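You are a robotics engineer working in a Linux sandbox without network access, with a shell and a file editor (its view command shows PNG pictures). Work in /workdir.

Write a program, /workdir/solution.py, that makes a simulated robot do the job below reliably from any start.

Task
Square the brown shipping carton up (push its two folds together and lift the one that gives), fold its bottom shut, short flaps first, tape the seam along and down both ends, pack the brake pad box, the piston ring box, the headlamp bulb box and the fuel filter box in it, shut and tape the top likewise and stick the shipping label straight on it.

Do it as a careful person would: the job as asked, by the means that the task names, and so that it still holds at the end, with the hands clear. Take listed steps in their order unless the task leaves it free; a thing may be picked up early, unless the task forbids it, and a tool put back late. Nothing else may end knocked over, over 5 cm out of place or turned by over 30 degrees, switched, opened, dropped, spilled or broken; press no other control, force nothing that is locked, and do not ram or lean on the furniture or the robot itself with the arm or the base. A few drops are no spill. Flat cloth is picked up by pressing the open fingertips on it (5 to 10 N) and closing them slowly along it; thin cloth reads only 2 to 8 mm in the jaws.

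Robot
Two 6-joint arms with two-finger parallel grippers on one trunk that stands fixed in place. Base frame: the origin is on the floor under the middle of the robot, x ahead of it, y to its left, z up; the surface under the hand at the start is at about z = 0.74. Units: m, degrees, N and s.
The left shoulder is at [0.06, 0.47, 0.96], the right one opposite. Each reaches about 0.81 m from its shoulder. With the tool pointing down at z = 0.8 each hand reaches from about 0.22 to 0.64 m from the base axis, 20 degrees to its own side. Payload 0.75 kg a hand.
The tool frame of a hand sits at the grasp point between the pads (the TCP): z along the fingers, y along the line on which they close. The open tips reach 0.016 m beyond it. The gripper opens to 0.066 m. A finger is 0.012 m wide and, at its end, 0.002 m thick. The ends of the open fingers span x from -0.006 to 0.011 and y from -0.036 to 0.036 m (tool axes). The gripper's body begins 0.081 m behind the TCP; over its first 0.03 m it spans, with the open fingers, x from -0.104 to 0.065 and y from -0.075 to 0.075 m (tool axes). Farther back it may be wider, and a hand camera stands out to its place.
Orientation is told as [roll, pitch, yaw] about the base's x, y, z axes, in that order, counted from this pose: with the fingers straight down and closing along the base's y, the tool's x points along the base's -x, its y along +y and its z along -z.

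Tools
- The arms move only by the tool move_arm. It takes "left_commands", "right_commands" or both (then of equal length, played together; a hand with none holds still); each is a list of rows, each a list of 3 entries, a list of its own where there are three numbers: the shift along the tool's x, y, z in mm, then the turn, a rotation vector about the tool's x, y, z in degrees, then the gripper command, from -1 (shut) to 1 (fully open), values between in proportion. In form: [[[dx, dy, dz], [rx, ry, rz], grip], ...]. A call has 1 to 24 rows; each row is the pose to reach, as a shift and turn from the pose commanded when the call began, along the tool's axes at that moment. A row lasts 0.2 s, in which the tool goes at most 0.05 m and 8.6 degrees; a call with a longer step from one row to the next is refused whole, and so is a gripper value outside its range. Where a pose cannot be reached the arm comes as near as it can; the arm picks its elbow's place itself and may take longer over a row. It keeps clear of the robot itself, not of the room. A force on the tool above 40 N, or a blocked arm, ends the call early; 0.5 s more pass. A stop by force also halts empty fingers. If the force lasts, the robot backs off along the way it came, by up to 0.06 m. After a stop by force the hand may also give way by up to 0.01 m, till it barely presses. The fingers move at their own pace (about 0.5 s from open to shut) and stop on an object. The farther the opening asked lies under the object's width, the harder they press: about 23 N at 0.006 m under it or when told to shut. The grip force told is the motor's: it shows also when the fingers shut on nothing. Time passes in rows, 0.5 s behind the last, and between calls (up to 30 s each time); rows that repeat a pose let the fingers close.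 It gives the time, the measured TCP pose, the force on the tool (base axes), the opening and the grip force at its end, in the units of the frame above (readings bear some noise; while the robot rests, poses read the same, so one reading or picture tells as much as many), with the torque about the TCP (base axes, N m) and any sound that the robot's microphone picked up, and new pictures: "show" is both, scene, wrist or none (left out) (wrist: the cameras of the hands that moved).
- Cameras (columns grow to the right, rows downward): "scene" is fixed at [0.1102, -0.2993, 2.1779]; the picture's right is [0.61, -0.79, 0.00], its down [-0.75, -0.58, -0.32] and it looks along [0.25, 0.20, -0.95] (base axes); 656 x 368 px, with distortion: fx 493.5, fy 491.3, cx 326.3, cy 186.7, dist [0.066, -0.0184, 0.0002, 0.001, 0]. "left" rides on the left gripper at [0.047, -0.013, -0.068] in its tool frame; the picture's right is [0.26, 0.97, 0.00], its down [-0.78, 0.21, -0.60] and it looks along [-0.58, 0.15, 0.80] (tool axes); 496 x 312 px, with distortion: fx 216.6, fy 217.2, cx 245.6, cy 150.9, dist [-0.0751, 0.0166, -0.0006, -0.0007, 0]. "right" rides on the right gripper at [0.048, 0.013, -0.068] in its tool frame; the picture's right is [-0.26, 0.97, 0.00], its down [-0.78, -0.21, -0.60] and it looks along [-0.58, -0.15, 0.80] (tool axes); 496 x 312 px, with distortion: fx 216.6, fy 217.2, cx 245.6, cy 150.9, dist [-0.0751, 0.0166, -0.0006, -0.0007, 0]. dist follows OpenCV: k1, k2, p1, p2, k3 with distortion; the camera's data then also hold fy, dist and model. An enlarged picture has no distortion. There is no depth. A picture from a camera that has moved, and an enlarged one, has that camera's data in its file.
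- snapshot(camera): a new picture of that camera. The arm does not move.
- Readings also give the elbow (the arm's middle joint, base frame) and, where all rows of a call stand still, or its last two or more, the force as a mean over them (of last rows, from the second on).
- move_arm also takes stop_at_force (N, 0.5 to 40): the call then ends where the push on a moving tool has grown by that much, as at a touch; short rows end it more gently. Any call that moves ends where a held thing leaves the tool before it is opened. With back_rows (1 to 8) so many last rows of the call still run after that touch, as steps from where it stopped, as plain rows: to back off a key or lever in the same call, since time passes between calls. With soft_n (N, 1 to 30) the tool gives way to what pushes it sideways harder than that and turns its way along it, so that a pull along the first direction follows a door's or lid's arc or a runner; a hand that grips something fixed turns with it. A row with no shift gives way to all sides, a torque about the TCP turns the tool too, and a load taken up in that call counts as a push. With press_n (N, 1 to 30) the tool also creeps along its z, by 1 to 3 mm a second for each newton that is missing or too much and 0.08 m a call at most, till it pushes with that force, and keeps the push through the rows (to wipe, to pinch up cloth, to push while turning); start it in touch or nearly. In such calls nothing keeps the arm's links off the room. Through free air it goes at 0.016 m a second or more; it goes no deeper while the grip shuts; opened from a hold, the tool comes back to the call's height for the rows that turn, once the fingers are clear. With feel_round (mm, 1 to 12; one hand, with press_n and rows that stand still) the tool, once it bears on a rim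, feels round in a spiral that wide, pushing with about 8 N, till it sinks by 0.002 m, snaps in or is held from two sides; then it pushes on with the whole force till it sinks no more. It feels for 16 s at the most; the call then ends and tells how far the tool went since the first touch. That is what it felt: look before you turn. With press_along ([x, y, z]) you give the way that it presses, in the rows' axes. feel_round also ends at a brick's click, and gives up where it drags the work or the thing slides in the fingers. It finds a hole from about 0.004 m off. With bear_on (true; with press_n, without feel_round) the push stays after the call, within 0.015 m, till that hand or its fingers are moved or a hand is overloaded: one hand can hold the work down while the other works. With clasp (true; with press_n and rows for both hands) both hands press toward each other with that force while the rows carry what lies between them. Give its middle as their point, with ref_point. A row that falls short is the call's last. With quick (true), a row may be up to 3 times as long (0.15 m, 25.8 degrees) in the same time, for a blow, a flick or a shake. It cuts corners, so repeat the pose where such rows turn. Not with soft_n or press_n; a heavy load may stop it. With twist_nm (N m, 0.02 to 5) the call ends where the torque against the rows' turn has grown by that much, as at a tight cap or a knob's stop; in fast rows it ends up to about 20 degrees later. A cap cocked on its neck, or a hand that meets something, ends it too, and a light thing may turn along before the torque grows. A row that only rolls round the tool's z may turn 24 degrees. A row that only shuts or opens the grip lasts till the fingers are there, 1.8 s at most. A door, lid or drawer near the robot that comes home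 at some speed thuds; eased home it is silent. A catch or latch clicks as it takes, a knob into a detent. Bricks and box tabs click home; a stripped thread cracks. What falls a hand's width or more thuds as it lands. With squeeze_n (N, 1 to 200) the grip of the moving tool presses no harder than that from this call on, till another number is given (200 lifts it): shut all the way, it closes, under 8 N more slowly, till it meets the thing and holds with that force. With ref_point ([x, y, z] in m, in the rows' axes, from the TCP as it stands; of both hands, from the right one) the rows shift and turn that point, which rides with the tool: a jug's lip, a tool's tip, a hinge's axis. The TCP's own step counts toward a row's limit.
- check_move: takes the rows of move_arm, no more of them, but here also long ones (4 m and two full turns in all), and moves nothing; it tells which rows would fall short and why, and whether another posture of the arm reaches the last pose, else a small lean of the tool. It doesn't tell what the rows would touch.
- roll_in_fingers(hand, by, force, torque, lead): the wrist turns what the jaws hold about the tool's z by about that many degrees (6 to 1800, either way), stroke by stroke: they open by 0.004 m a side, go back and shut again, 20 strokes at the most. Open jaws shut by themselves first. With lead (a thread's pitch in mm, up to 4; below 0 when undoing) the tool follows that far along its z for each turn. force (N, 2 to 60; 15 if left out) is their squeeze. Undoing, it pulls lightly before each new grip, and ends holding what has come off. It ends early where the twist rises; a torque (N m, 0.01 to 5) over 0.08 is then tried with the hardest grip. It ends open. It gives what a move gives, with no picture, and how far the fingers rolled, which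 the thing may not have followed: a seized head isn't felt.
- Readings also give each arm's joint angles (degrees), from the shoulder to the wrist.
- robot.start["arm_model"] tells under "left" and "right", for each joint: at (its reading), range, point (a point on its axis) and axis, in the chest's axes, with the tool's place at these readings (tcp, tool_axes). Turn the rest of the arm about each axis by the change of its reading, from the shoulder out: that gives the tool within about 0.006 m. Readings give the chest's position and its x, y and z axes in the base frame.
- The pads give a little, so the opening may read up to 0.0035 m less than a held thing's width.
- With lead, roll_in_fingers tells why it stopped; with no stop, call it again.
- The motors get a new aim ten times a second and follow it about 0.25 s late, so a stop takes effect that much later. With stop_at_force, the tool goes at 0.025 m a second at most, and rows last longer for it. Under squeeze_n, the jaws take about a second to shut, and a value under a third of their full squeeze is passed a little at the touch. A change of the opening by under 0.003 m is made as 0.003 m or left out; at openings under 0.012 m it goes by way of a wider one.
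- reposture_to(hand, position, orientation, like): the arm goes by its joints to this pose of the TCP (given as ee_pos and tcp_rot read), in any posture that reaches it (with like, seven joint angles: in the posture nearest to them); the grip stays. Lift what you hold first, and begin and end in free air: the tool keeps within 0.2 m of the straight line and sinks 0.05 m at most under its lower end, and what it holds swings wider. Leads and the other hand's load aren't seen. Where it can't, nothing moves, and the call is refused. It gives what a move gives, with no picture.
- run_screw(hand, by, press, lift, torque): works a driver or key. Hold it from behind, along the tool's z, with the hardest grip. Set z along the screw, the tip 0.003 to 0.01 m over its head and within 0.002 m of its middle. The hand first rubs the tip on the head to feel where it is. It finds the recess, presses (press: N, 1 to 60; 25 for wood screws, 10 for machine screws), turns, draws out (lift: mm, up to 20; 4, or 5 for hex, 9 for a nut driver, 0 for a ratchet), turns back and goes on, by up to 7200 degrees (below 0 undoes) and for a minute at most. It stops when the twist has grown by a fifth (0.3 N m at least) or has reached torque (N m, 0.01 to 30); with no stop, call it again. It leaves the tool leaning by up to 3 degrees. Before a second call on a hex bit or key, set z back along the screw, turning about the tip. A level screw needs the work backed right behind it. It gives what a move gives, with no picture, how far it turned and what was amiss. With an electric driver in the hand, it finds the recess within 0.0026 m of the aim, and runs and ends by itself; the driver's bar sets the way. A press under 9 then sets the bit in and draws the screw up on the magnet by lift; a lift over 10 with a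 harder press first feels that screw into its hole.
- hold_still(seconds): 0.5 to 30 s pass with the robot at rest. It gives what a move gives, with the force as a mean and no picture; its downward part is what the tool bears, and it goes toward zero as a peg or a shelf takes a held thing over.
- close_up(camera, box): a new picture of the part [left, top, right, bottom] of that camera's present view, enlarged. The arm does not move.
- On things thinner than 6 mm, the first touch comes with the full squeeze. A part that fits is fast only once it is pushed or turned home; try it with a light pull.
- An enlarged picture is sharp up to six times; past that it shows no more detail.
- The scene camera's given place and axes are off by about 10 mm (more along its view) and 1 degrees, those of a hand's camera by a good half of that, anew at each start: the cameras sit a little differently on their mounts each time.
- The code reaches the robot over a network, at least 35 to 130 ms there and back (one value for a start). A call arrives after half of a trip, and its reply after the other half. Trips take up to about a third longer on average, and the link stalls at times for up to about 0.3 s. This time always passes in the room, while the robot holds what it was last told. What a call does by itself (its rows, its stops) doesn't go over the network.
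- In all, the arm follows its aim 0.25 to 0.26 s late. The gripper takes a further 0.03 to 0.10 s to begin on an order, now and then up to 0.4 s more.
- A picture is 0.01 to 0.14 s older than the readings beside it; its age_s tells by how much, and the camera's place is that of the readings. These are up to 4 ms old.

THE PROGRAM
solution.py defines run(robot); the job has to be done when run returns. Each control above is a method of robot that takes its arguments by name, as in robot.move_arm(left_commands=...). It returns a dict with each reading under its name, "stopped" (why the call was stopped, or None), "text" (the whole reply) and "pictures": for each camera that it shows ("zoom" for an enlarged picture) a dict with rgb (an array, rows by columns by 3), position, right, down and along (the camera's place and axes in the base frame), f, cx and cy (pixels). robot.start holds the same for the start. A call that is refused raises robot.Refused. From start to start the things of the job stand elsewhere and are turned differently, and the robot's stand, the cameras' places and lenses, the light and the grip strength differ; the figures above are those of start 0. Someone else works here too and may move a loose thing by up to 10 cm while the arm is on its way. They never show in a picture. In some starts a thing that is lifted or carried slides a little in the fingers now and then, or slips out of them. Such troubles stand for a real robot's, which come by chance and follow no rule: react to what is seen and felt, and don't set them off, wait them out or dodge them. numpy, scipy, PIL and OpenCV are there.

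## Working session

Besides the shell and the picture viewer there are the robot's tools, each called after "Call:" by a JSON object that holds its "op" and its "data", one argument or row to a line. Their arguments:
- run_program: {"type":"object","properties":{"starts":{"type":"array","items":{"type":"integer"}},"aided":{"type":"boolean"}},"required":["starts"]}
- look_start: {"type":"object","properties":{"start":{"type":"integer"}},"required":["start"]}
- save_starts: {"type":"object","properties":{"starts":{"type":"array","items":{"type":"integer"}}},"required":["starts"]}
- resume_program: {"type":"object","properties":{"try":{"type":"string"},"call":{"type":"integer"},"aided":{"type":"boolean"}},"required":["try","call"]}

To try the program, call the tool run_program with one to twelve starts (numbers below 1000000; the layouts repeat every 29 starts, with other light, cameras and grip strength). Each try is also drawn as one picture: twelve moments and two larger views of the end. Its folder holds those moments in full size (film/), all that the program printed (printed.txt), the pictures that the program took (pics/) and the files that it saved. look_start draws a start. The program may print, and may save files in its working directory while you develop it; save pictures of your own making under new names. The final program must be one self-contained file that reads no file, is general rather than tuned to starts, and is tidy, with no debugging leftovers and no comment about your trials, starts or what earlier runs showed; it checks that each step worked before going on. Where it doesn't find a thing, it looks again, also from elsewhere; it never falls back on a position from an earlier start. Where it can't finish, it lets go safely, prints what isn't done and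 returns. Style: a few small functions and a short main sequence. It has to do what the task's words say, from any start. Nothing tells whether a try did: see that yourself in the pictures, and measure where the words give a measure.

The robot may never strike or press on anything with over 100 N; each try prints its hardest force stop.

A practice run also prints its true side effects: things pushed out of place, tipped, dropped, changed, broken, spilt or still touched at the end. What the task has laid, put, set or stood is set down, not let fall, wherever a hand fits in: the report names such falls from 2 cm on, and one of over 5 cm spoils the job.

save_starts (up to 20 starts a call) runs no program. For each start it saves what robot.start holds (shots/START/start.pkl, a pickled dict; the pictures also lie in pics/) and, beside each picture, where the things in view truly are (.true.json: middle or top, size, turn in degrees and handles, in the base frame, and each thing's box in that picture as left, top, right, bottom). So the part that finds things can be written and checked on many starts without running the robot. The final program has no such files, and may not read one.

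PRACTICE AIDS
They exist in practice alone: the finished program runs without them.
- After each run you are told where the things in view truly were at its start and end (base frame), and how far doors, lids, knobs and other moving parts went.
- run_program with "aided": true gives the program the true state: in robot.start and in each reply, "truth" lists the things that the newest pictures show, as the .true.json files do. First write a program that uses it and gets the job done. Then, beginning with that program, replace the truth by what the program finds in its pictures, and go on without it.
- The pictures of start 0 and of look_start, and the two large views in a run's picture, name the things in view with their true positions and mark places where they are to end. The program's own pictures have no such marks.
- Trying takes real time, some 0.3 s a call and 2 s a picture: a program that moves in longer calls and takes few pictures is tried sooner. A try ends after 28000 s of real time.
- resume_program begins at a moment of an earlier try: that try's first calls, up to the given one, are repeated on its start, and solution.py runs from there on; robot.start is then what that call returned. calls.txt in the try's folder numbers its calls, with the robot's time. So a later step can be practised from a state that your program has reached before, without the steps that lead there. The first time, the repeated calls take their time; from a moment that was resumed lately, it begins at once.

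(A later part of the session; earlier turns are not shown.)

Call:
{"op": "run_program", "data": {
  "starts": [1000,1001,1002,1003,1004,1005,1006,1007]
}}

```text
start 1000: the program ran to its end; ended at 1800 s after 1083 calls; force stops 0; side effects: none; picture: runs/165_start1000/film.png
truly, at the start (base frame, m): brake pad box middle [0.339, -0.423, 0.764], turned 15.0 degrees; brown shipping carton inside top [0.361, -0.004, 0.828], turned -77.0 degrees; piston ring box middle [0.37, -0.517, 0.76], turned 22.0 degrees; headlamp bulb box middle [0.481, -0.375, 0.769], turned 19.0 degrees; fuel filter box middle [0.513, -0.47, 0.768], turned 17.0 degrees; shipping label middle [0.51, 0.419, 0.824], turned -87.0 degrees; brown shipping carton left bottom flap middle [0.309, 0.019, 0.749], turned to 0.0 degrees (shut 90.0, open 0.0); brown shipping carton left wall middle [0.396, 0.04, 0.749], turned to 2.0 degrees (shut 90.0, open 0.0); brown shipping carton front bottom flap middle [0.313, -0.016, 0.742], turned to 0.0 degrees (shut 90.0, open 0.0); brown shipping carton left top flap middle [0.484, 0.061, 0.749], turned to 0.0 degrees (shut 90.0, open 0.0); brown shipping carton front top flap middle [0.496, 0.028, 0.742], turned to 0.0 degrees (shut 90.0, open 0.0); brown shipping carton back bottom flap middle [0.352, -0.181, 0.752], turned to 0.0 degrees (shut 90.0, open 0.0); brown shipping carton back wall middle [0.444, -0.159, 0.752], turned to 178.0 degrees (shut 90.0, open 0.0); brown shipping carton back top flap middle [0.535, -0.138, 0.752], turned to 0.0 degrees (shut 90.0, open 0.0); red tape gun middle [0.455, 0.27, 0.778], turned 3.0 degrees; spares board middle [0.435, -0.443, 0.75], turned -71.0 degrees
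truly, at the end (base frame, m): brown shipping carton middle [0.443, -0.046, 0.792], turned -137.0 degrees; shipping label middle [0.359, 0.045, 0.846], turned 132.0 degrees; brown shipping carton front top flap middle [0.414, -0.015, 0.843], turned to 90.2 degrees (shut 90.0, open 0.0); brown shipping carton left top flap middle [0.441, 0.067, 0.839], turned to 90.3 degrees (shut 90.0, open 0.0); brown shipping carton back top flap middle [0.35, 0.045, 0.843], turned to 90.2 degrees (shut 90.0, open 0.0); carton leaflet middle [0.812, -0.165, 0.873], turned -98.0 degrees; brown shipping carton left wall middle [0.471, 0.098, 0.792], turned to 87.8 degrees (shut 90.0, open 0.0); brown shipping carton right top flap middle [0.323, -0.037, 0.839], turned to 90.1 degrees (shut 90.0, open 0.0); brown shipping carton back wall middle [0.321, 0.077, 0.792], turned to 92.2 degrees (shut 90.0, open 0.0); red tape gun middle [0.466, 0.271, 0.778], turned 1.0 degrees; brown shipping carton right wall middle [0.292, -0.067, 0.792], turned to 87.8 degrees (shut 90.0, open 0.0); tape board middle [0.454, 0.335, 0.75], turned -87.0 degrees; spares board middle [0.435, -0.443, 0.75], turned -72.0 degrees; label feeder middle [0.536, 0.421, 0.786], turned -87.0 degrees
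truly, parts that move: brown shipping carton left bottom flap turns from 90 (shut) to 0 (open) degrees: 0 at the start, 0 to 151.7 on the way, 89.7 at the end; brown shipping carton left wall turns from 90 (shut) to 0 (open) degrees: 2 at the start, 2 to 135 on the way, 87.8 at the end; brown shipping carton front bottom flap turns from 90 (shut) to 0 (open) degrees: 0 at the start, -44.7 to 90.3 on the way, 90 at the end; brown shipping carton left top flap turns from 90 (shut) to 0 (open) degrees: 0 at the start, -0.3 to 151.4 on the way, 90.3 at the end; brown shipping carton front top flap turns from 90 (shut) to 0 (open) degrees: 0 at the start, -46 to 90.3 on the way, 90.2 at the end; brown shipping carton back bottom flap turns from 90 (shut) to 0 (open) degrees: 0 at the start, -45.4 to 90.3 on the way, 90 at the end; brown shipping carton back wall turns from 90 (shut) to 0 (open) degrees: 178 at the start, 45 to 178 on the way, 92.2 at the end; brown shipping carton back top flap turns from 90 (shut) to 0 (open) degrees: 0 at the start, -46 to 90.3 on the way, 90.2 at the end
Trouble in trying to square the carton up: the folds did not give
Trouble in trying to square the carton up: the folds did not give
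Trouble in trying to square the carton up: the folds did not give
Trouble in trying to square the carton up: the folds did not give
Trouble in trying to square the carton up: the folds did not give
Trouble in trying to square the carton up: the folds did not give
The carton is packed, taped and labelled.

start 1001: the program ran to its end; ended at 1776 s after 1114 calls; force stops 0; side effects: none; picture: runs/165_start1001/film.png
truly, at the start (base frame, m): brake pad box middle [0.449, -0.461, 0.764], turned -91.0 degrees; brown shipping carton inside top [0.301, -0.066, 0.828], turned -87.0 degrees; piston ring box middle [0.349, -0.467, 0.76], turned -84.0 degrees; headlamp bulb box middle [0.458, -0.611, 0.769], turned -86.0 degrees; fuel filter box middle [0.358, -0.617, 0.768], turned -89.0 degrees; shipping label middle [0.468, 0.368, 0.824], turned -87.0 degrees; brown shipping carton left bottom flap middle [0.254, -0.033, 0.749], turned to 0.0 degrees (shut 90.0, open 0.0); brown shipping carton left wall middle [0.344, -0.029, 0.749], turned to 2.0 degrees (shut 90.0, open 0.0); brown shipping carton front bottom flap middle [0.252, -0.069, 0.742], turned to 0.0 degrees (shut 90.0, open 0.0); brown shipping carton left top flap middle [0.434, -0.025, 0.749], turned to 0.0 degrees (shut 90.0, open 0.0); brown shipping carton front top flap middle [0.439, -0.06, 0.742], turned to 0.0 degrees (shut 90.0, open 0.0); brown shipping carton back wall middle [0.354, -0.234, 0.752], turned to 178.0 degrees (shut 90.0, open 0.0); brown shipping carton back bottom flap middle [0.26, -0.238, 0.752], turned to 0.0 degrees (shut 90.0, open 0.0); brown shipping carton back top flap middle [0.447, -0.229, 0.752], turned to 0.0 degrees (shut 90.0, open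 0.0); spares board middle [0.404, -0.549, 0.75], turned -177.0 degrees; red tape gun middle [0.415, 0.218, 0.778], turned 3.0 degrees
truly, at the end (base frame, m): brown shipping carton middle [0.394, -0.115, 0.792], turned -144.0 degrees; shipping label middle [0.321, -0.017, 0.846], turned 125.0 degrees; brown shipping carton front top flap middle [0.369, -0.08, 0.843], turned to 90.2 degrees (shut 90.0, open 0.0); brown shipping carton left top flap middle [0.406, -0.002, 0.839], turned to 90.2 degrees (shut 90.0, open 0.0); carton leaflet middle [0.71, -0.137, 0.873], turned -79.0 degrees; brown shipping carton back top flap middle [0.313, -0.013, 0.843], turned to 89.8 degrees (shut 90.0, open 0.0); brown shipping carton right top flap middle [0.276, -0.091, 0.839], turned to 90.2 degrees (shut 90.0, open 0.0); brown shipping carton left wall middle [0.44, 0.025, 0.792], turned to 87.8 degrees (shut 90.0, open 0.0); brown shipping carton back wall middle [0.288, 0.022, 0.792], turned to 92.2 degrees (shut 90.0, open 0.0); red tape gun middle [0.409, 0.22, 0.778], turned 4.0 degrees; brown shipping carton right wall middle [0.242, -0.117, 0.792], turned to 87.8 degrees (shut 90.0, open 0.0); tape board middle [0.413, 0.283, 0.75], turned -87.0 degrees; label feeder middle [0.494, 0.369, 0.786], turned -87.0 degrees
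truly, parts that move: brown shipping carton left bottom flap turns from 90 (shut) to 0 (open) degrees: 0 at the start, 0 to 152.2 on the way, 89.7 at the end; brown shipping carton left wall turns from 90 (shut) to 0 (open) degrees: 2 at the start, 2 to 135 on the way, 87.8 at the end; brown shipping carton front bottom flap turns from 90 (shut) to 0 (open) degrees: 0 at the start, -45.8 to 90.3 on the way, 90 at the end; brown shipping carton left top flap turns from 90 (shut) to 0 (open) degrees: 0 at the start, 0 to 151.7 on the way, 90.2 at the end; brown shipping carton front top flap turns from 90 (shut) to 0 (open) degrees: 0 at the start, -45 to 90.3 on the way, 90.2 at the end; brown shipping carton back wall turns from 90 (shut) to 0 (open) degrees: 178 at the start, 45 to 178 on the way, 92.2 at the end; brown shipping carton back bottom flap turns from 90 (shut) to 0 (open) degrees: 0 at the start, -43.3 to 90.3 on the way, 90 at the end; brown shipping carton back top flap turns from 90 (shut) to 0 (open) degrees: 0 at the start, -46.2 to 90.3 on the way, 89.8 at the end
Trouble in trying to square the carton up: the folds did not give
Trouble in trying to square the carton up: the folds did not give
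Trouble in trying to shut and tape the carton: the tape did not take
The carton is packed, taped and labelled.

start 1002: the program ran to its end; ended at 649 s after 319 calls; force stops 0; side effects: none; picture: runs/165_start1002/film.png
truly, at the start (base frame, m): brake pad box middle [0.452, -0.417, 0.764], turned 99.0 degrees; brown shipping carton inside top [0.327, 0.12, 0.828], turned -79.0 degrees; piston ring box middle [0.549, -0.394, 0.76], turned 106.0 degrees; headlamp bulb box middle [0.417, -0.271, 0.769], turned 104.0 degrees; fuel filter box middle [0.515, -0.248, 0.768], turned 101.0 degrees; shipping label middle [0.514, 0.558, 0.824], turned -86.0 degrees; brown shipping carton back bottom flap middle [0.311, -0.056, 0.752], turned to 0.0 degrees (shut 90.0, open 0.0); brown shipping carton back wall middle [0.403, -0.039, 0.752], turned to 178.0 degrees (shut 90.0, open 0.0); brown shipping carton left bottom flap middle [0.276, 0.146, 0.749], turned to 0.0 degrees (shut 90.0, open 0.0); brown shipping carton left wall middle [0.364, 0.163, 0.749], turned to 2.0 degrees (shut 90.0, open 0.0); spares board middle [0.481, -0.322, 0.75], turned 13.0 degrees; brown shipping carton front bottom flap middle [0.279, 0.11, 0.742], turned to 0.0 degrees (shut 90.0, open 0.0); brown shipping carton left top flap middle [0.453, 0.179, 0.749], turned to 0.0 degrees (shut 90.0, open 0.0); brown shipping carton back top flap middle [0.495, -0.021, 0.752], turned to 0.0 degrees (shut 90.0, open 0.0); brown shipping carton front top flap middle [0.463, 0.146, 0.742], turned to 0.0 degrees (shut 90.0, open 0.0); red tape gun middle [0.462, 0.407, 0.778], turned 4.0 degrees
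truly, at the end (base frame, m): brown shipping carton middle [0.408, 0.06, 0.754], turned -86.0 degrees; brake pad box middle [0.452, -0.417, 0.764], turned 99.0 degrees; brown shipping carton inside top [0.362, 0.066, 0.84], turned -86.0 degrees; piston ring box middle [0.549, -0.394, 0.76], turned 106.0 degrees; headlamp bulb box middle [0.378, -0.271, 0.769], turned 92.0 degrees; fuel filter box middle [0.514, -0.248, 0.768], turned 101.0 degrees; shipping label middle [0.514, 0.558, 0.824], turned -86.0 degrees; brown shipping carton left wall middle [0.406, 0.096, 0.758], turned to 2.1 degrees (shut 90.0, open 0.0); brown shipping carton left bottom flap middle [0.316, 0.09, 0.757], turned to -0.0 degrees (shut 90.0, open 0.0); spares board middle [0.481, -0.323, 0.75], turned 13.0 degrees; brown shipping carton left top flap middle [0.496, 0.101, 0.759], turned to 0.1 degrees (shut 90.0, open 0.0); brown shipping carton front bottom flap middle [0.315, 0.054, 0.754], turned to 0.4 degrees (shut 90.0, open 0.0); red tape gun middle [0.462, 0.407, 0.778], turned 4.0 degrees; brown shipping carton right wall middle [0.421, -0.143, 0.778], turned to 2.1 degrees (shut 90.0, open 0.0); brown shipping carton front top flap middle [0.502, 0.066, 0.756], turned to 0.2 degrees (shut 90.0, open 0.0); brown shipping carton right top flap middle [0.511, -0.137, 0.78], turned to 0.4 degrees (shut 90.0, open 0.0)
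truly, parts that move: brown shipping carton back bottom flap turns from 90 (shut) to 0 (open) degrees: 0 at the start, 0 to 0.8 on the way, 0.7 at the end; brown shipping carton back wall turns from 90 (shut) to 0 (open) degrees: 178 at the start, 177.9 to 178 on the way, 177.9 at the end; brown shipping carton left bottom flap turns from 90 (shut) to 0 (open) degrees: 0 at the start, 0 to 0.2 on the way, -0 at the end; brown shipping carton left wall turns from 90 (shut) to 0 (open) degrees: 2 at the start, 2 to 2.1 on the way, 2.1 at the end; brown shipping carton front bottom flap turns from 90 (shut) to 0 (open) degrees: 0 at the start, 0 to 0.4 on the way, 0.4 at the end; brown shipping carton left top flap turns from 90 (shut) to 0 (open) degrees: 0 at the start, 0 to 0.2 on the way, 0.1 at the end; brown shipping carton back top flap turns from 90 (shut) to 0 (open) degrees: 0 at the start, -0.1 to 0.7 on the way, -0 at the end; brown shipping carton front top flap turns from 90 (shut) to 0 (open) degrees: 0 at the start, 0 to 0.4 on the way, 0.2 at the end
Trouble in trying to square the carton up: the folds did not give
Trouble in trying to square the carton up: the folds did not give
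Trouble in trying to square the carton up: the folds did not give
Trouble in trying to square the carton up: a fingertip slipped off its fold
Trouble in trying to square the carton up: the folds did not give
Trouble in trying to square the carton up: the folds did not give
Trouble in trying to square the carton up: the folds did not give
Trouble in trying to square the carton up: the folds did not give
Trouble in trying to square the carton up: the folds did not give
Stopped: could not square the carton up. Not done: square the carton up, stand it bottom up, spread the long bottom flaps, fold the short bottom flaps, shut and tape the bottom, tip it over, stand it top up, spread the long top flaps, pack the four boxes, fold the short top flaps, shut and tape the top, stick the label on

start 1003: the program ran to its end; ended at 1586 s after 994 calls; force stops 0; side effects: none; picture: runs/165_start1003/film.png
truly, at the start (base frame, m): brake pad box middle [0.406, -0.43, 0.764], turned 56.0 degrees; brown shipping carton inside top [0.426, 0.155, 0.828], turned -94.0 degrees; piston ring box middle [0.492, -0.48, 0.76], turned 63.0 degrees; headlamp bulb box middle [0.481, -0.3, 0.769], turned 61.0 degrees; fuel filter box middle [0.568, -0.35, 0.768], turned 58.0 degrees; shipping label middle [0.539, 0.524, 0.824], turned -90.0 degrees; brown shipping carton back bottom flap middle [0.364, -0.011, 0.752], turned to 0.0 degrees (shut 90.0, open 0.0); brown shipping carton back wall middle [0.458, -0.018, 0.752], turned to 178.0 degrees (shut 90.0, open 0.0); brown shipping carton left bottom flap middle [0.383, 0.193, 0.749], turned to 0.0 degrees (shut 90.0, open 0.0); brown shipping carton front bottom flap middle [0.377, 0.159, 0.742], turned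 to 0.0 degrees (shut 90.0, open 0.0); brown shipping carton left wall middle [0.473, 0.187, 0.749], turned to 2.0 degrees (shut 90.0, open 0.0); brown shipping carton back top flap middle [0.551, -0.024, 0.752], turned to 0.0 degrees (shut 90.0, open 0.0); brown shipping carton left top flap middle [0.562, 0.18, 0.749], turned to 0.0 degrees (shut 90.0, open 0.0); brown shipping carton front top flap middle [0.564, 0.145, 0.742], turned to 0.0 degrees (shut 90.0, open 0.0); spares board middle [0.492, -0.381, 0.75], turned -30.0 degrees; red tape gun middle [0.477, 0.377, 0.778], turned 0.0 degrees
truly, at the end (base frame, m): brown shipping carton middle [0.442, -0.043, 0.792], turned -138.0 degrees; shipping label middle [0.359, 0.05, 0.846], turned 131.0 degrees; brown shipping carton front top flap middle [0.413, -0.011, 0.843], turned to 90.2 degrees (shut 90.0, open 0.0); brown shipping carton left top flap middle [0.441, 0.071, 0.839], turned to 90.4 degrees (shut 90.0, open 0.0); brown shipping carton back top flap middle [0.35, 0.05, 0.843], turned to 90.2 degrees (shut 90.0, open 0.0); brown shipping carton left wall middle [0.472, 0.101, 0.792], turned to 87.9 degrees (shut 90.0, open 0.0); brown shipping carton back wall middle [0.321, 0.082, 0.792], turned to 92.1 degrees (shut 90.0, open 0.0); brown shipping carton right top flap middle [0.322, -0.032, 0.839], turned to 90.3 degrees (shut 90.0, open 0.0); spares board middle [0.492, -0.381, 0.75], turned -30.0 degrees; carton leaflet middle [0.814, 0.058, 0.873], turned -87.0 degrees; brown shipping carton right wall middle [0.291, -0.062, 0.792], turned to 87.9 degrees (shut 90.0, open 0.0); brown shipping carton back bottom flap middle [0.35, 0.05, 0.742], turned to 90.0 degrees (shut 90.0, open 0.0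); red tape gun middle [0.487, 0.377, 0.778], turned 2.0 degrees; tape board middle [0.479, 0.442, 0.75], turned -90.0 degrees
truly, parts that move: brown shipping carton back bottom flap turns from 90 (shut) to 0 (open) degrees: 0 at the start, -39.8 to 90.3 on the way, 90 at the end; brown shipping carton back wall turns from 90 (shut) to 0 (open) degrees: 178 at the start, 45 to 178 on the way, 92.1 at the end; brown shipping carton left bottom flap turns from 90 (shut) to 0 (open) degrees: 0 at the start, 0 to 152 on the way, 89.7 at the end; brown shipping carton front bottom flap turns from 90 (shut) to 0 (open) degrees: 0 at the start, -46.4 to 90.3 on the way, 90 at the end; brown shipping carton left wall turns from 90 (shut) to 0 (open) degrees: 2 at the start, 2 to 135 on the way, 87.9 at the end; brown shipping carton back top flap turns from 90 (shut) to 0 (open) degrees: 0 at the start, -44.6 to 90.3 on the way, 90.2 at the end; brown shipping carton left top flap turns from 90 (shut) to 0 (open) degrees: 0 at the start, 0 to 151.8 on the way, 90.4 at the end; brown shipping carton front top flap turns from 90 (shut) to 0 (open) degrees: 0 at the start, -45.2 to 90.3 on the way, 90.2 at the end
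The carton is packed, taped and labelled.

start 1004: the program ran to its end; ended at 1777 s after 1123 calls; force stops 0; side effects: none; picture: runs/165_start1004/film.png
truly, at the start (base frame, m): brake pad box middle [0.539, -0.56, 0.764], turned 148.0 degrees; brown shipping carton inside top [0.389, 0.007, 0.828], turned -100.0 degrees; piston ring box middle [0.585, -0.472, 0.76], turned 155.0 degrees; headlamp bulb box middle [0.406, -0.49, 0.769], turned 153.0 degrees; fuel filter box middle [0.452, -0.402, 0.768], turned 150.0 degrees; shipping label middle [0.503, 0.402, 0.824], turned -92.0 degrees; brown shipping carton left bottom flap middle [0.35, 0.05, 0.749], turned to 0.0 degrees (shut 90.0, open 0.0); brown shipping carton front bottom flap middle [0.34, 0.016, 0.742], turned to 0.0 degrees (shut 90.0, open 0.0); brown shipping carton left wall middle [0.439, 0.034, 0.749], turned to 2.0 degrees (shut 90.0, open 0.0); brown shipping carton left top flap middle [0.527, 0.018, 0.749], turned to 0.0 degrees (shut 90.0, open 0.0); spares board middle [0.487, -0.476, 0.75], turned 62.0 degrees; brown shipping carton front top flap middle [0.525, -0.017, 0.742], turned to 0.0 degrees (shut 90.0, open 0.0); brown shipping carton back bottom flap middle [0.31, -0.151, 0.752], turned to 0.0 degrees (shut 90.0, open 0.0); brown shipping carton back wall middle [0.402, -0.168, 0.752], turned to 178.0 degrees (shut 90.0, open 0.0); red tape gun middle [0.436, 0.258, 0.778], turned -2.0 degrees; brown shipping carton back top flap middle [0.495, -0.185, 0.752], turned to 0.0 degrees (shut 90.0, open 0.0)
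truly, at the end (base frame, m): brown shipping carton middle [0.425, -0.056, 0.792], turned -138.0 degrees; shipping label middle [0.342, 0.037, 0.847], turned 131.0 degrees; brown shipping carton front top flap middle [0.396, -0.024, 0.843], turned to 90.2 degrees (shut 90.0, open 0.0); brown shipping carton left top flap middle [0.424, 0.058, 0.839], turned to 90.2 degrees (shut 90.0, open 0.0); brown shipping carton back top flap middle [0.333, 0.037, 0.844], turned to 88.6 degrees (shut 90.0, open 0.0); carton leaflet middle [0.763, -0.031, 0.873], turned -86.0 degrees; brown shipping carton left wall middle [0.456, 0.088, 0.792], turned to 87.9 degrees (shut 90.0, open 0.0); brown shipping carton right top flap middle [0.305, -0.045, 0.839], turned to 90.2 degrees (shut 90.0, open 0.0); brown shipping carton back wall middle [0.305, 0.069, 0.792], turned to 92.1 degrees (shut 90.0, open 0.0); red tape gun middle [0.442, 0.256, 0.778], turned -3.0 degrees; brown shipping carton right wall middle [0.274, -0.075, 0.792], turned to 87.9 degrees (shut 90.0, open 0.0); brown shipping carton right bottom flap middle [0.305, -0.045, 0.745], turned to 89.7 degrees (shut 90.0, open 0.0); tape board middle [0.44, 0.322, 0.75], turned -92.0 degrees; label feeder middle [0.53, 0.401, 0.786], turned -92.0 degrees; spares board middle [0.487, -0.476, 0.75], turned 62.0 degrees
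truly, parts that move: brown shipping carton left bottom flap turns from 90 (shut) to 0 (open) degrees: 0 at the start, 0 to 152.4 on the way, 89.7 at the end; brown shipping carton front bottom flap turns from 90 (shut) to 0 (open) degrees: 0 at the start, -46 to 90.3 on the way, 90 at the end; brown shipping carton left wall turns from 90 (shut) to 0 (open) degrees: 2 at the start, 2 to 135 on the way, 87.9 at the end; brown shipping carton left top flap turns from 90 (shut) to 0 (open) degrees: 0 at the start, 0 to 151.7 on the way, 90.2 at the end; brown shipping carton front top flap turns from 90 (shut) to 0 (open) degrees: 0 at the start, -46.2 to 90.3 on the way, 90.2 at the end; brown shipping carton back bottom flap turns from 90 (shut) to 0 (open) degrees: 0 at the start, -42.1 to 90.3 on the way, 90 at the end; brown shipping carton back wall turns from 90 (shut) to 0 (open) degrees: 178 at the start, 45 to 178 on the way, 92.1 at the end; brown shipping carton back top flap turns from 90 (shut) to 0 (open) degrees: 0 at the start, -43.1 to 90.3 on the way, 88.6 at the end
The carton is packed, taped and labelled.

start 1005: the program ran to its end; ended at 381 s after 150 calls; force stops 0; side effects: tape gun is still touched; picture: runs/165_start1005/film.png
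truly, at the start (base frame, m): brake pad box middle [0.668, -0.484, 0.764], turned -172.0 degrees; brown shipping carton inside top [0.375, 0.025, 0.828], turned -90.0 degrees; piston ring box middle [0.647, -0.387, 0.76], turned -165.0 degrees; headlamp bulb box middle [0.521, -0.515, 0.769], turned -167.0 degrees; fuel filter box middle [0.5, -0.417, 0.768], turned -170.0 degrees; shipping label middle [0.505, 0.422, 0.824], turned -90.0 degrees; brown shipping carton left bottom flap middle [0.33, 0.06, 0.749], turned to 0.0 degrees (shut 90.0, open 0.0); brown shipping carton front bottom flap middle [0.326, 0.025, 0.742], turned to 0.0 degrees (shut 90.0, open 0.0); brown shipping carton left wall middle [0.42, 0.06, 0.749], turned to 2.0 degrees (shut 90.0, open 0.0); brown shipping carton left top flap middle [0.51, 0.06, 0.749], turned to 0.0 degrees (shut 90.0, open 0.0); brown shipping carton front top flap middle [0.514, 0.025, 0.742], turned to 0.0 degrees (shut 90.0, open 0.0); brown shipping carton back bottom flap middle [0.326, -0.145, 0.752], turned to 0.0 degrees (shut 90.0, open 0.0); brown shipping carton back wall middle [0.42, -0.145, 0.752], turned to 178.0 degrees (shut 90.0, open 0.0); red tape gun middle [0.443, 0.276, 0.778], turned 0.0 degrees; brown shipping carton back top flap middle [0.514, -0.145, 0.752], turned to 0.0 degrees (shut 90.0, open 0.0); tape board middle [0.445, 0.34, 0.75], turned -90.0 degrees
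truly, at the end (base frame, m): brown shipping carton middle [0.412, 0.022, 0.742], turned -89.0 degrees; brake pad box middle [0.668, -0.484, 0.764], turned -172.0 degrees; brown shipping carton inside top [0.367, 0.021, 0.828], turned -89.0 degrees; piston ring box middle [0.647, -0.387, 0.76], turned -165.0 degrees; headlamp bulb box middle [0.521, -0.515, 0.769], turned -167.0 degrees; fuel filter box middle [0.5, -0.417, 0.768], turned -170.0 degrees; shipping label middle [0.372, 0.142, 0.825], turned 150.0 degrees; label feeder middle [0.359, 0.119, 0.787], turned 150.0 degrees; brown shipping carton back wall middle [0.416, -0.148, 0.752], turned to 178.0 degrees (shut 90.0, open 0.0); brown shipping carton back bottom flap middle [0.322, -0.15, 0.752], turned to 0.0 degrees (shut 90.0, open 0.0); red tape gun middle [0.22, 0.167, 0.769], turned -83.0 degrees; tape board middle [0.445, 0.34, 0.75], turned -90.0 degrees; brown shipping carton back top flap middle [0.509, -0.146, 0.752], turned to 0.0 degrees (shut 90.0, open 0.0)
truly, parts that move: brown shipping carton left bottom flap turns from 90 (shut) to 0 (open) degrees: 0 at the start, 0 to 0.3 on the way, 0.2 at the end; brown shipping carton front bottom flap turns from 90 (shut) to 0 (open) degrees: 0 at the start, 0 to 0.1 on the way, 0.1 at the end; brown shipping carton left wall turns from 90 (shut) to 0 (open) degrees: 2 at the start, 2 to 2 on the way, 2 at the end; brown shipping carton left top flap turns from 90 (shut) to 0 (open) degrees: 0 at the start, 0 to 0.2 on the way, 0.1 at the end; brown shipping carton front top flap turns from 90 (shut) to 0 (open) degrees: 0 at the start, 0 to 0 on the way, 0 at the end; brown shipping carton back bottom flap turns from 90 (shut) to 0 (open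) degrees: 0 at the start, 0 to 0 on the way, 0 at the end; brown shipping carton back wall turns from 90 (shut) to 0 (open) degrees: 178 at the start, 178 to 178 on the way, 178 at the end; brown shipping carton back top flap turns from 90 (shut) to 0 (open) degrees: 0 at the start, 0 to 0 on the way, 0 at the end
Trouble in trying to calibrate the arms: stopped in row 5 (left hand): the arm was blocked (hand on something outside); the commanded pose is now the measured one
Stopped: the tape gun was not found. Not done: find the things, square the carton up, stand it bottom up, spread the long bottom flaps, fold the short bottom flaps, shut and tape the bottom, tip it over, stand it top up, spread the long top flaps, pack the four boxes, fold the short top flaps, shut and tape the top, stick the label on

start 1006: the program ran to its end; ended at 1542 s after 955 calls; force stops 0; side effects: none; picture: runs/165_start1006/film.png
truly, at the start (base frame, m): brake pad box middle [0.405, -0.295, 0.764], turned -4.0 degrees; brown shipping carton inside top [0.425, 0.075, 0.828], turned -90.0 degrees; piston ring box middle [0.405, -0.395, 0.76], turned 3.0 degrees; headlamp bulb box middle [0.555, -0.295, 0.769], turned 1.0 degrees; fuel filter box middle [0.555, -0.395, 0.768], turned -2.0 degrees; shipping label middle [0.555, 0.472, 0.824], turned -90.0 degrees; brown shipping carton left bottom flap middle [0.38, 0.11, 0.749], turned to 0.0 degrees (shut 90.0, open 0.0); brown shipping carton front bottom flap middle [0.376, 0.075, 0.742], turned to 0.0 degrees (shut 90.0, open 0.0); brown shipping carton left wall middle [0.47, 0.11, 0.749], turned to 2.0 degrees (shut 90.0, open 0.0); brown shipping carton back bottom flap middle [0.376, -0.095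, 0.752], turned to 0.0 degrees (shut 90.0, open 0.0); brown shipping carton left top flap middle [0.56, 0.11, 0.749], turned to 0.0 degrees (shut 90.0, open 0.0); brown shipping carton front top flap middle [0.564, 0.075, 0.742], turned to 0.0 degrees (shut 90.0, open 0.0); brown shipping carton back wall middle [0.47, -0.095, 0.752], turned to 178.0 degrees (shut 90.0, open 0.0); red tape gun middle [0.494, 0.325, 0.778], turned 0.0 degrees; spares board middle [0.49, -0.345, 0.75], turned -90.0 degrees; brown shipping carton back top flap middle [0.564, -0.095, 0.752], turned to 0.0 degrees (shut 90.0, open 0.0)
truly, at the end (base frame, m): brown shipping carton middle [0.437, -0.05, 0.792], turned -136.0 degrees; shipping label middle [0.351, 0.039, 0.846], turned 134.0 degrees; brown shipping carton front top flap middle [0.407, -0.019, 0.843], turned to 90.2 degrees (shut 90.0, open 0.0); brown shipping carton left top flap middle [0.432, 0.063, 0.839], turned to 90.2 degrees (shut 90.0, open 0.0); brown shipping carton back top flap middle [0.342, 0.039, 0.843], turned to 90.2 degrees (shut 90.0, open 0.0); brown shipping carton left wall middle [0.462, 0.094, 0.792], turned to 87.8 degrees (shut 90.0, open 0.0); brown shipping carton right top flap middle [0.317, -0.044, 0.839], turned to 90.2 degrees (shut 90.0, open 0.0); brown shipping carton back wall middle [0.312, 0.07, 0.792], turned to 92.2 degrees (shut 90.0, open 0.0); spares board middle [0.49, -0.345, 0.75], turned -90.0 degrees; carton leaflet middle [0.82, -0.02, 0.873], turned -90.0 degrees; brown shipping carton right wall middle [0.287, -0.075, 0.792], turned to 87.8 degrees (shut 90.0, open 0.0); red tape gun middle [0.499, 0.327, 0.778], turned 2.0 degrees; brown shipping carton back bottom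 flap middle [0.342, 0.039, 0.742], turned to 90.0 degrees (shut 90.0, open 0.0); tape board middle [0.495, 0.39, 0.75], turned -90.0 degrees
truly, parts that move: brown shipping carton left bottom flap turns from 90 (shut) to 0 (open) degrees: 0 at the start, 0 to 152 on the way, 89.7 at the end; brown shipping carton front bottom flap turns from 90 (shut) to 0 (open) degrees: 0 at the start, -43 to 90.3 on the way, 90 at the end; brown shipping carton left wall turns from 90 (shut) to 0 (open) degrees: 2 at the start, 2 to 135 on the way, 87.8 at the end; brown shipping carton back bottom flap turns from 90 (shut) to 0 (open) degrees: 0 at the start, -47.5 to 90.3 on the way, 90 at the end; brown shipping carton left top flap turns from 90 (shut) to 0 (open) degrees: 0 at the start, 0 to 151.7 on the way, 90.2 at the end; brown shipping carton front top flap turns from 90 (shut) to 0 (open) degrees: 0 at the start, -46.2 to 90.3 on the way, 90.2 at the end; brown shipping carton back wall turns from 90 (shut) to 0 (open) degrees: 178 at the start, 45 to 178 on the way, 92.2 at the end; brown shipping carton back top flap turns from 90 (shut) to 0 (open) degrees: 0 at the start, -45.8 to 90.3 on the way, 90.2 at the end
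The carton is packed, taped and labelled.

start 1007: the program ran to its end; ended at 2098 s after 1240 calls; force stops 0; side effects: none; picture: runs/165_start1007/film.png
truly, at the start (base frame, m): brake pad box middle [0.419, -0.446, 0.764], turned -9.0 degrees; brown shipping carton inside top [0.446, -0.042, 0.828], turned -85.0 degrees; piston ring box middle [0.41, -0.546, 0.76], turned -2.0 degrees; headlamp bulb box middle [0.568, -0.459, 0.769], turned -4.0 degrees; fuel filter box middle [0.56, -0.559, 0.768], turned -7.0 degrees; shipping label middle [0.541, 0.418, 0.824], turned -92.0 degrees; brown shipping carton left bottom flap middle [0.397, -0.011, 0.749], turned to 0.0 degrees (shut 90.0, open 0.0); brown shipping carton front bottom flap middle [0.397, -0.047, 0.742], turned to 0.0 degrees (shut 90.0, open 0.0); brown shipping carton left wall middle [0.487, -0.003, 0.749], turned to 2.0 degrees (shut 90.0, open 0.0); brown shipping carton back bottom flap middle [0.413, -0.216, 0.752], turned to 0.0 degrees (shut 90.0, open 0.0); brown shipping carton left top flap middle [0.577, 0.005, 0.749], turned to 0.0 degrees (shut 90.0, open 0.0); brown shipping carton back wall middle [0.506, -0.207, 0.752], turned to 178.0 degrees (shut 90.0, open 0.0); brown shipping carton front top flap middle [0.584, -0.029, 0.742], turned to 0.0 degrees (shut 90.0, open 0.0); red tape gun middle [0.474, 0.274, 0.778], turned -2.0 degrees; brown shipping carton back top flap middle [0.6, -0.198, 0.752], turned to 0.0 degrees (shut 90.0, open 0.0); spares board middle [0.499, -0.503, 0.75], turned -95.0 degrees
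truly, at the end (base frame, m): brown shipping carton middle [0.433, -0.054, 0.792], turned -136.0 degrees; shipping label middle [0.349, 0.035, 0.847], turned 134.0 degrees; brown shipping carton front top flap middle [0.403, -0.023, 0.843], turned to 90.2 degrees (shut 90.0, open 0.0); brown shipping carton left top flap middle [0.428, 0.06, 0.839], turned to 90.3 degrees (shut 90.0, open 0.0); brown shipping carton back top flap middle [0.338, 0.035, 0.844], turned to 88.5 degrees (shut 90.0, open 0.0); brown shipping carton left wall middle [0.458, 0.091, 0.792], turned to 87.8 degrees (shut 90.0, open 0.0); carton leaflet middle [0.813, -0.108, 0.873], turned -87.0 degrees; brown shipping carton right top flap middle [0.313, -0.048, 0.839], turned to 90.1 degrees (shut 90.0, open 0.0); brown shipping carton back wall middle [0.308, 0.066, 0.792], turned to 92.2 degrees (shut 90.0, open 0.0); brown shipping carton front bottom flap middle [0.403, -0.023, 0.742], turned to 90.0 degrees (shut 90.0, open 0.0); red tape gun middle [0.478, 0.274, 0.778], turned 0.0 degrees; brown shipping carton right wall middle [0.283, -0.079, 0.792], turned to 87.8 degrees (shut 90.0, open 0.0); brown shipping carton back bottom flap middle [0.338, 0.035, 0.742], turned to 90.0 degrees (shut 90.0, open 0.0); tape board middle [0.478, 0.338, 0.75], turned -92.0 degrees; label feeder middle [0.567, 0.417, 0.786], turned -92.0 degrees; spares board middle [0.499, -0.503, 0.75], turned -95.0 degrees
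truly, parts that move: brown shipping carton left bottom flap turns from 90 (shut) to 0 (open) degrees: 0 at the start, 0 to 151.7 on the way, 89.7 at the end; brown shipping carton front bottom flap turns from 90 (shut) to 0 (open) degrees: 0 at the start, -46.4 to 90.4 on the way, 90 at the end; brown shipping carton left wall turns from 90 (shut) to 0 (open) degrees: 2 at the start, 2 to 135 on the way, 87.8 at the end; brown shipping carton back bottom flap turns from 90 (shut) to 0 (open) degrees: 0 at the start, -41 to 90.4 on the way, 90 at the end; brown shipping carton left top flap turns from 90 (shut) to 0 (open) degrees: 0 at the start, 0 to 151.4 on the way, 90.3 at the end; brown shipping carton back wall turns from 90 (shut) to 0 (open) degrees: 178 at the start, 45 to 178 on the way, 92.2 at the end; brown shipping carton front top flap turns from 90 (shut) to 0 (open) degrees: 0 at the start, -43.8 to 90.3 on the way, 90.2 at the end; brown shipping carton back top flap turns from 90 (shut) to 0 (open) degrees: 0 at the start, -45.2 to 90.3 on the way, 88.5 at the end
Trouble in trying to hold the long flaps shut: a long flap is not down
Trouble in trying to hold the long flaps shut: a long flap is not down
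The carton is packed, taped and labelled.
```

View /workdir/runs/165_start1005/film.png

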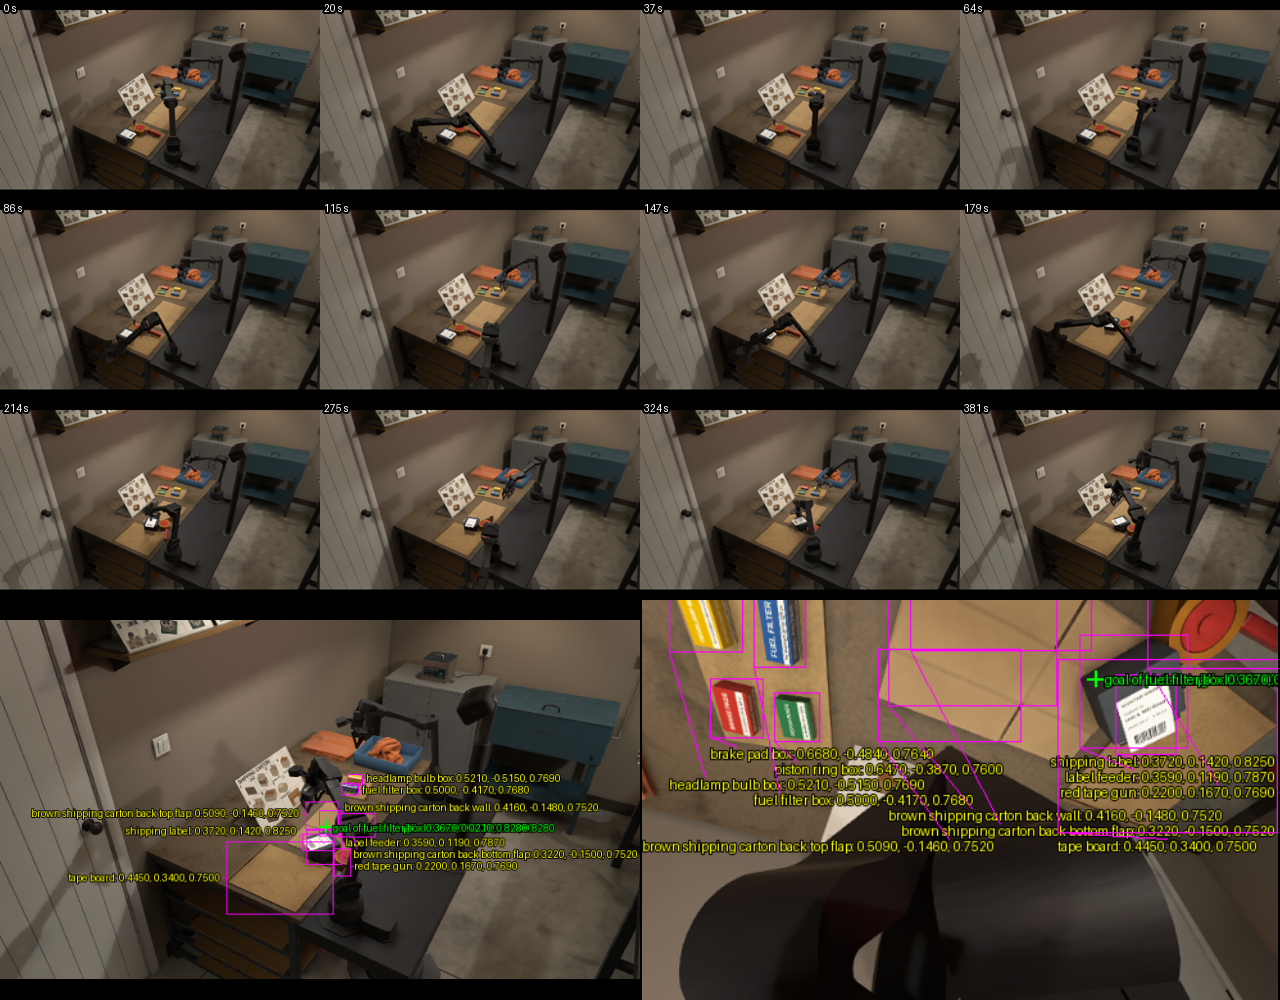

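```bash
cd /workdir && awk '{printf "%s:%s%s ", $1,$2,($4=="move_arm"?"":"("substr($4,1,4)")")}' runs/165_start1005/calls.txt | cut -c1-1500; echo; ls runs/165_start1005/pics | grep png | tr '\n' ' '; ls runs/165_start1005/film
```

```text
1:5.5 2:11.1 3:12.5 4:12.6(clos) 5:14.6 6:20.1 7:25.5 8:30.0 9:31.0 10:31.1(snap) 11:36.5 12:37.9 13:38.9 14:39.0(snap) 15:44.0 16:45.0 17:45.0(snap) 18:49.6 19:50.6 20:50.7(snap) 21:56.1 22:57.3 23:58.3 24:58.4(snap) 25:63.8 26:64.8 27:64.8(snap) 28:70.3 29:75.7 30:79.1 31:80.0 32:80.1(snap) 33:85.6 34:90.3 35:90.4(clos) 36:97.1 37:100.8 38:101.8 39:101.9(snap) 40:107.4 41:108.7 42:109.7 43:109.7(snap) 44:115.3 45:116.3 46:116.3(snap) 47:119.0 48:119.9 49:120.0(snap) 50:124.8 51:125.8 52:125.8(snap) 53:131.3 54:136.7 55:138.1 56:139.1 57:139.1(snap) 58:139.2(clos) 59:140.5(clos) 60:141.7 61:147.2 62:152.6 63:154.0 64:157.2 65:160.4 66:165.9 67:170.4 68:171.2(repo) 69:171.4(clos) 70:173.8 71:179.3 72:184.7 73:188.5 74:189.5 75:189.6(snap) 76:195.0 77:196.4 78:197.4 79:197.4(snap) 80:202.3 81:203.2 82:203.3(snap) 83:208.0 84:208.9 85:209.0(snap) 86:214.5 87:215.6 88:216.6 89:216.7(snap) 90:221.9 91:222.9 92:222.9(snap) 93:228.5 94:233.9 95:237.4 96:238.3 97:238.4(snap) 98:243.9 99:248.5 100:248.6(clos) 101:255.2 102:260.6 103:266.0 104:266.9 105:267.9 106:268.0(snap) 107:273.6 108:274.8 109:275.8 110:275.9(snap) 111:281.3 112:282.3 113:282.4(snap) 114:285.0 115:286.0 116:286.0(snap) 117:290.9 118:291.9 119:291.9(snap) 120:297.4 121:302.8 122:304.1 123:305.1 124:305.2(snap) 125:305.3(clos) 126:306.7(clos) 127:307.9 128:313.3 129:318.6 130:320.4 131:321.2(repo) 132:323.6 133:327.6 134:328.8 135:334.2 136:337.6 137:339.9 138:343.3 139:362.3 140:362.4(clos) 141:364.7 142:367.3 143

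000_left.png 000_right.png 000_scene.png 006_zoom.png 015_left.png 020_left.png 024_left.png 028_left.png 033_left.png 037_left.png 044_left.png 048_zoom.png 053_right.png 058_right.png 062_right.png 065_right.png 069_right.png 075_right.png 076_zoom.png 077_zoom.png 090_zoom.png 098_left.png 102_left.png 106_left.png 109_left.png 114_left.png 117_left.png 123_left.png 127_zoom.png 134_right.png 139_right.png 142_right.png 145_right.png 149_right.png 154_right.png 155_zoom.png 156_zoom.png 174_zoom.png 178_left.png 182_left.png 00_0s.png
01_20s.png
02_37s.png
03_64s.png
04_86s.png
05_115s.png
06_147s.png
07_179s.png
08_214s.png
09_275s.png
10_324s.png
11_381s.png
```

```bash
cd /workdir && ls && wc -l src/*.py && cat bf.sh && cat b.py | head -80
```

```text
__pycache__
b.py
bf.sh
both.py
br.py
brief.sh
cal1.py
ctx.py
dry.py
dry2.py
dryhooks.py
e1.py
e10.py
e11.py
e12.py
e13.py
e14.py
e15.py
e16.py
e17.py
e18.py
e19.py
e2.py
e20.py
e21.py
e3.py
e4.py
e5.py
e6.py
e7.py
e8.py
e9.py
ed.py
ev1.py
ev1.sh
ev2.py
fix.py
id1.py
id2.py
id3.py
k1.py
k2.py
k3.py
k4.py
k5.py
k6.py
lay.py
lg.sh
lib.py
mk.sh
mont.py
null.py
once.py
pics
pm.py
rect.py
rooms.py
runs
sheet.py
shots
solution.py
src
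src_c10
src_c11
src_c12
src_c13
src_c14
src_c15
src_c8
src_c9
start0
t1.py
t10.py
t11.py
t12.py
t13.py
t14.py
t15.py
t16.py
t17.py
t18.py
t19.py
t2.py
t20.py
t21.py
t3.py
t4.py
t5.py
t6.py
t7.py
t8.py
t9.py
v
x1.py
x10.py
x11.py
x12.py
x13.py
x14.py
x15.py
x1t.py
x2.py
x3.py
x4.py
x5.py
x6.py
x7.py
x8.py
x9.py
   440 src/core.py
   225 src/dev.py
   938 src/job.py
   350 src/see.py
    74 src/things.py
  2027 total
#!/bin/bash
# final build
cd /workdir && cat src/core.py src/things.py src/see.py src/job.py > solution.py && python3 -c "exec(open('solution.py').read())" && wc -l solution.py
#!/usr/bin/env python3
"""Builds solution.py for development: b.py [-r RUN:START:STEP[:LAST],...] [-l LAST] [-v step,step] [-c CHUNK] [-s] [-x extra.py]"""
import argparse, glob, pickle, base64, os
a = argparse.ArgumentParser(); a.add_argument('-r'); a.add_argument('-l', type=int, default=99); a.add_argument('-v', default='none'); a.add_argument('-c', type=int, default=24)
a.add_argument('-s', action='store_true'); a.add_argument('-p', action='store_true'); a.add_argument('-x'); a.add_argument('-o', default='solution.py'); a = a.parse_args()
R = lambda f: open('/workdir/src/' + f).read() if os.path.exists('/workdir/src/' + f) else ''
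head = f'\nVERBOSE, CHUNK, LAST, SAVE, USE_TRUTH = {a.v.split(",")!r}, {a.c}, {a.l}, {a.s}, {not a.p}\n'
if a.r:
    states = []
    for spec in a.r.split(','):
        n, st, k, *last = spec.split(':'); d = glob.glob(f"/workdir/runs/{int(n):03d}_start{st}")[0]; f = open(d + '/state.pkl', 'rb'); got = None
        while True:
            try: s = pickle.load(f)
            except EOFError: break
            if s['k'] == int(k): got = s
        got['last'] = int(last[0]) if last else int(k); states.append(got); print('resume', os.path.basename(d), 'call', got['n'])
    head += 'STATE = ' + repr(base64.b64encode(pickle.dumps(states))) + '\n'
open('/workdir/' + a.o, 'w').write(R('core.py') + R('things.py') + R('see.py') + R('job.py') + head + R('dev.py') + (open(a.x).read() if a.x else ''))
```

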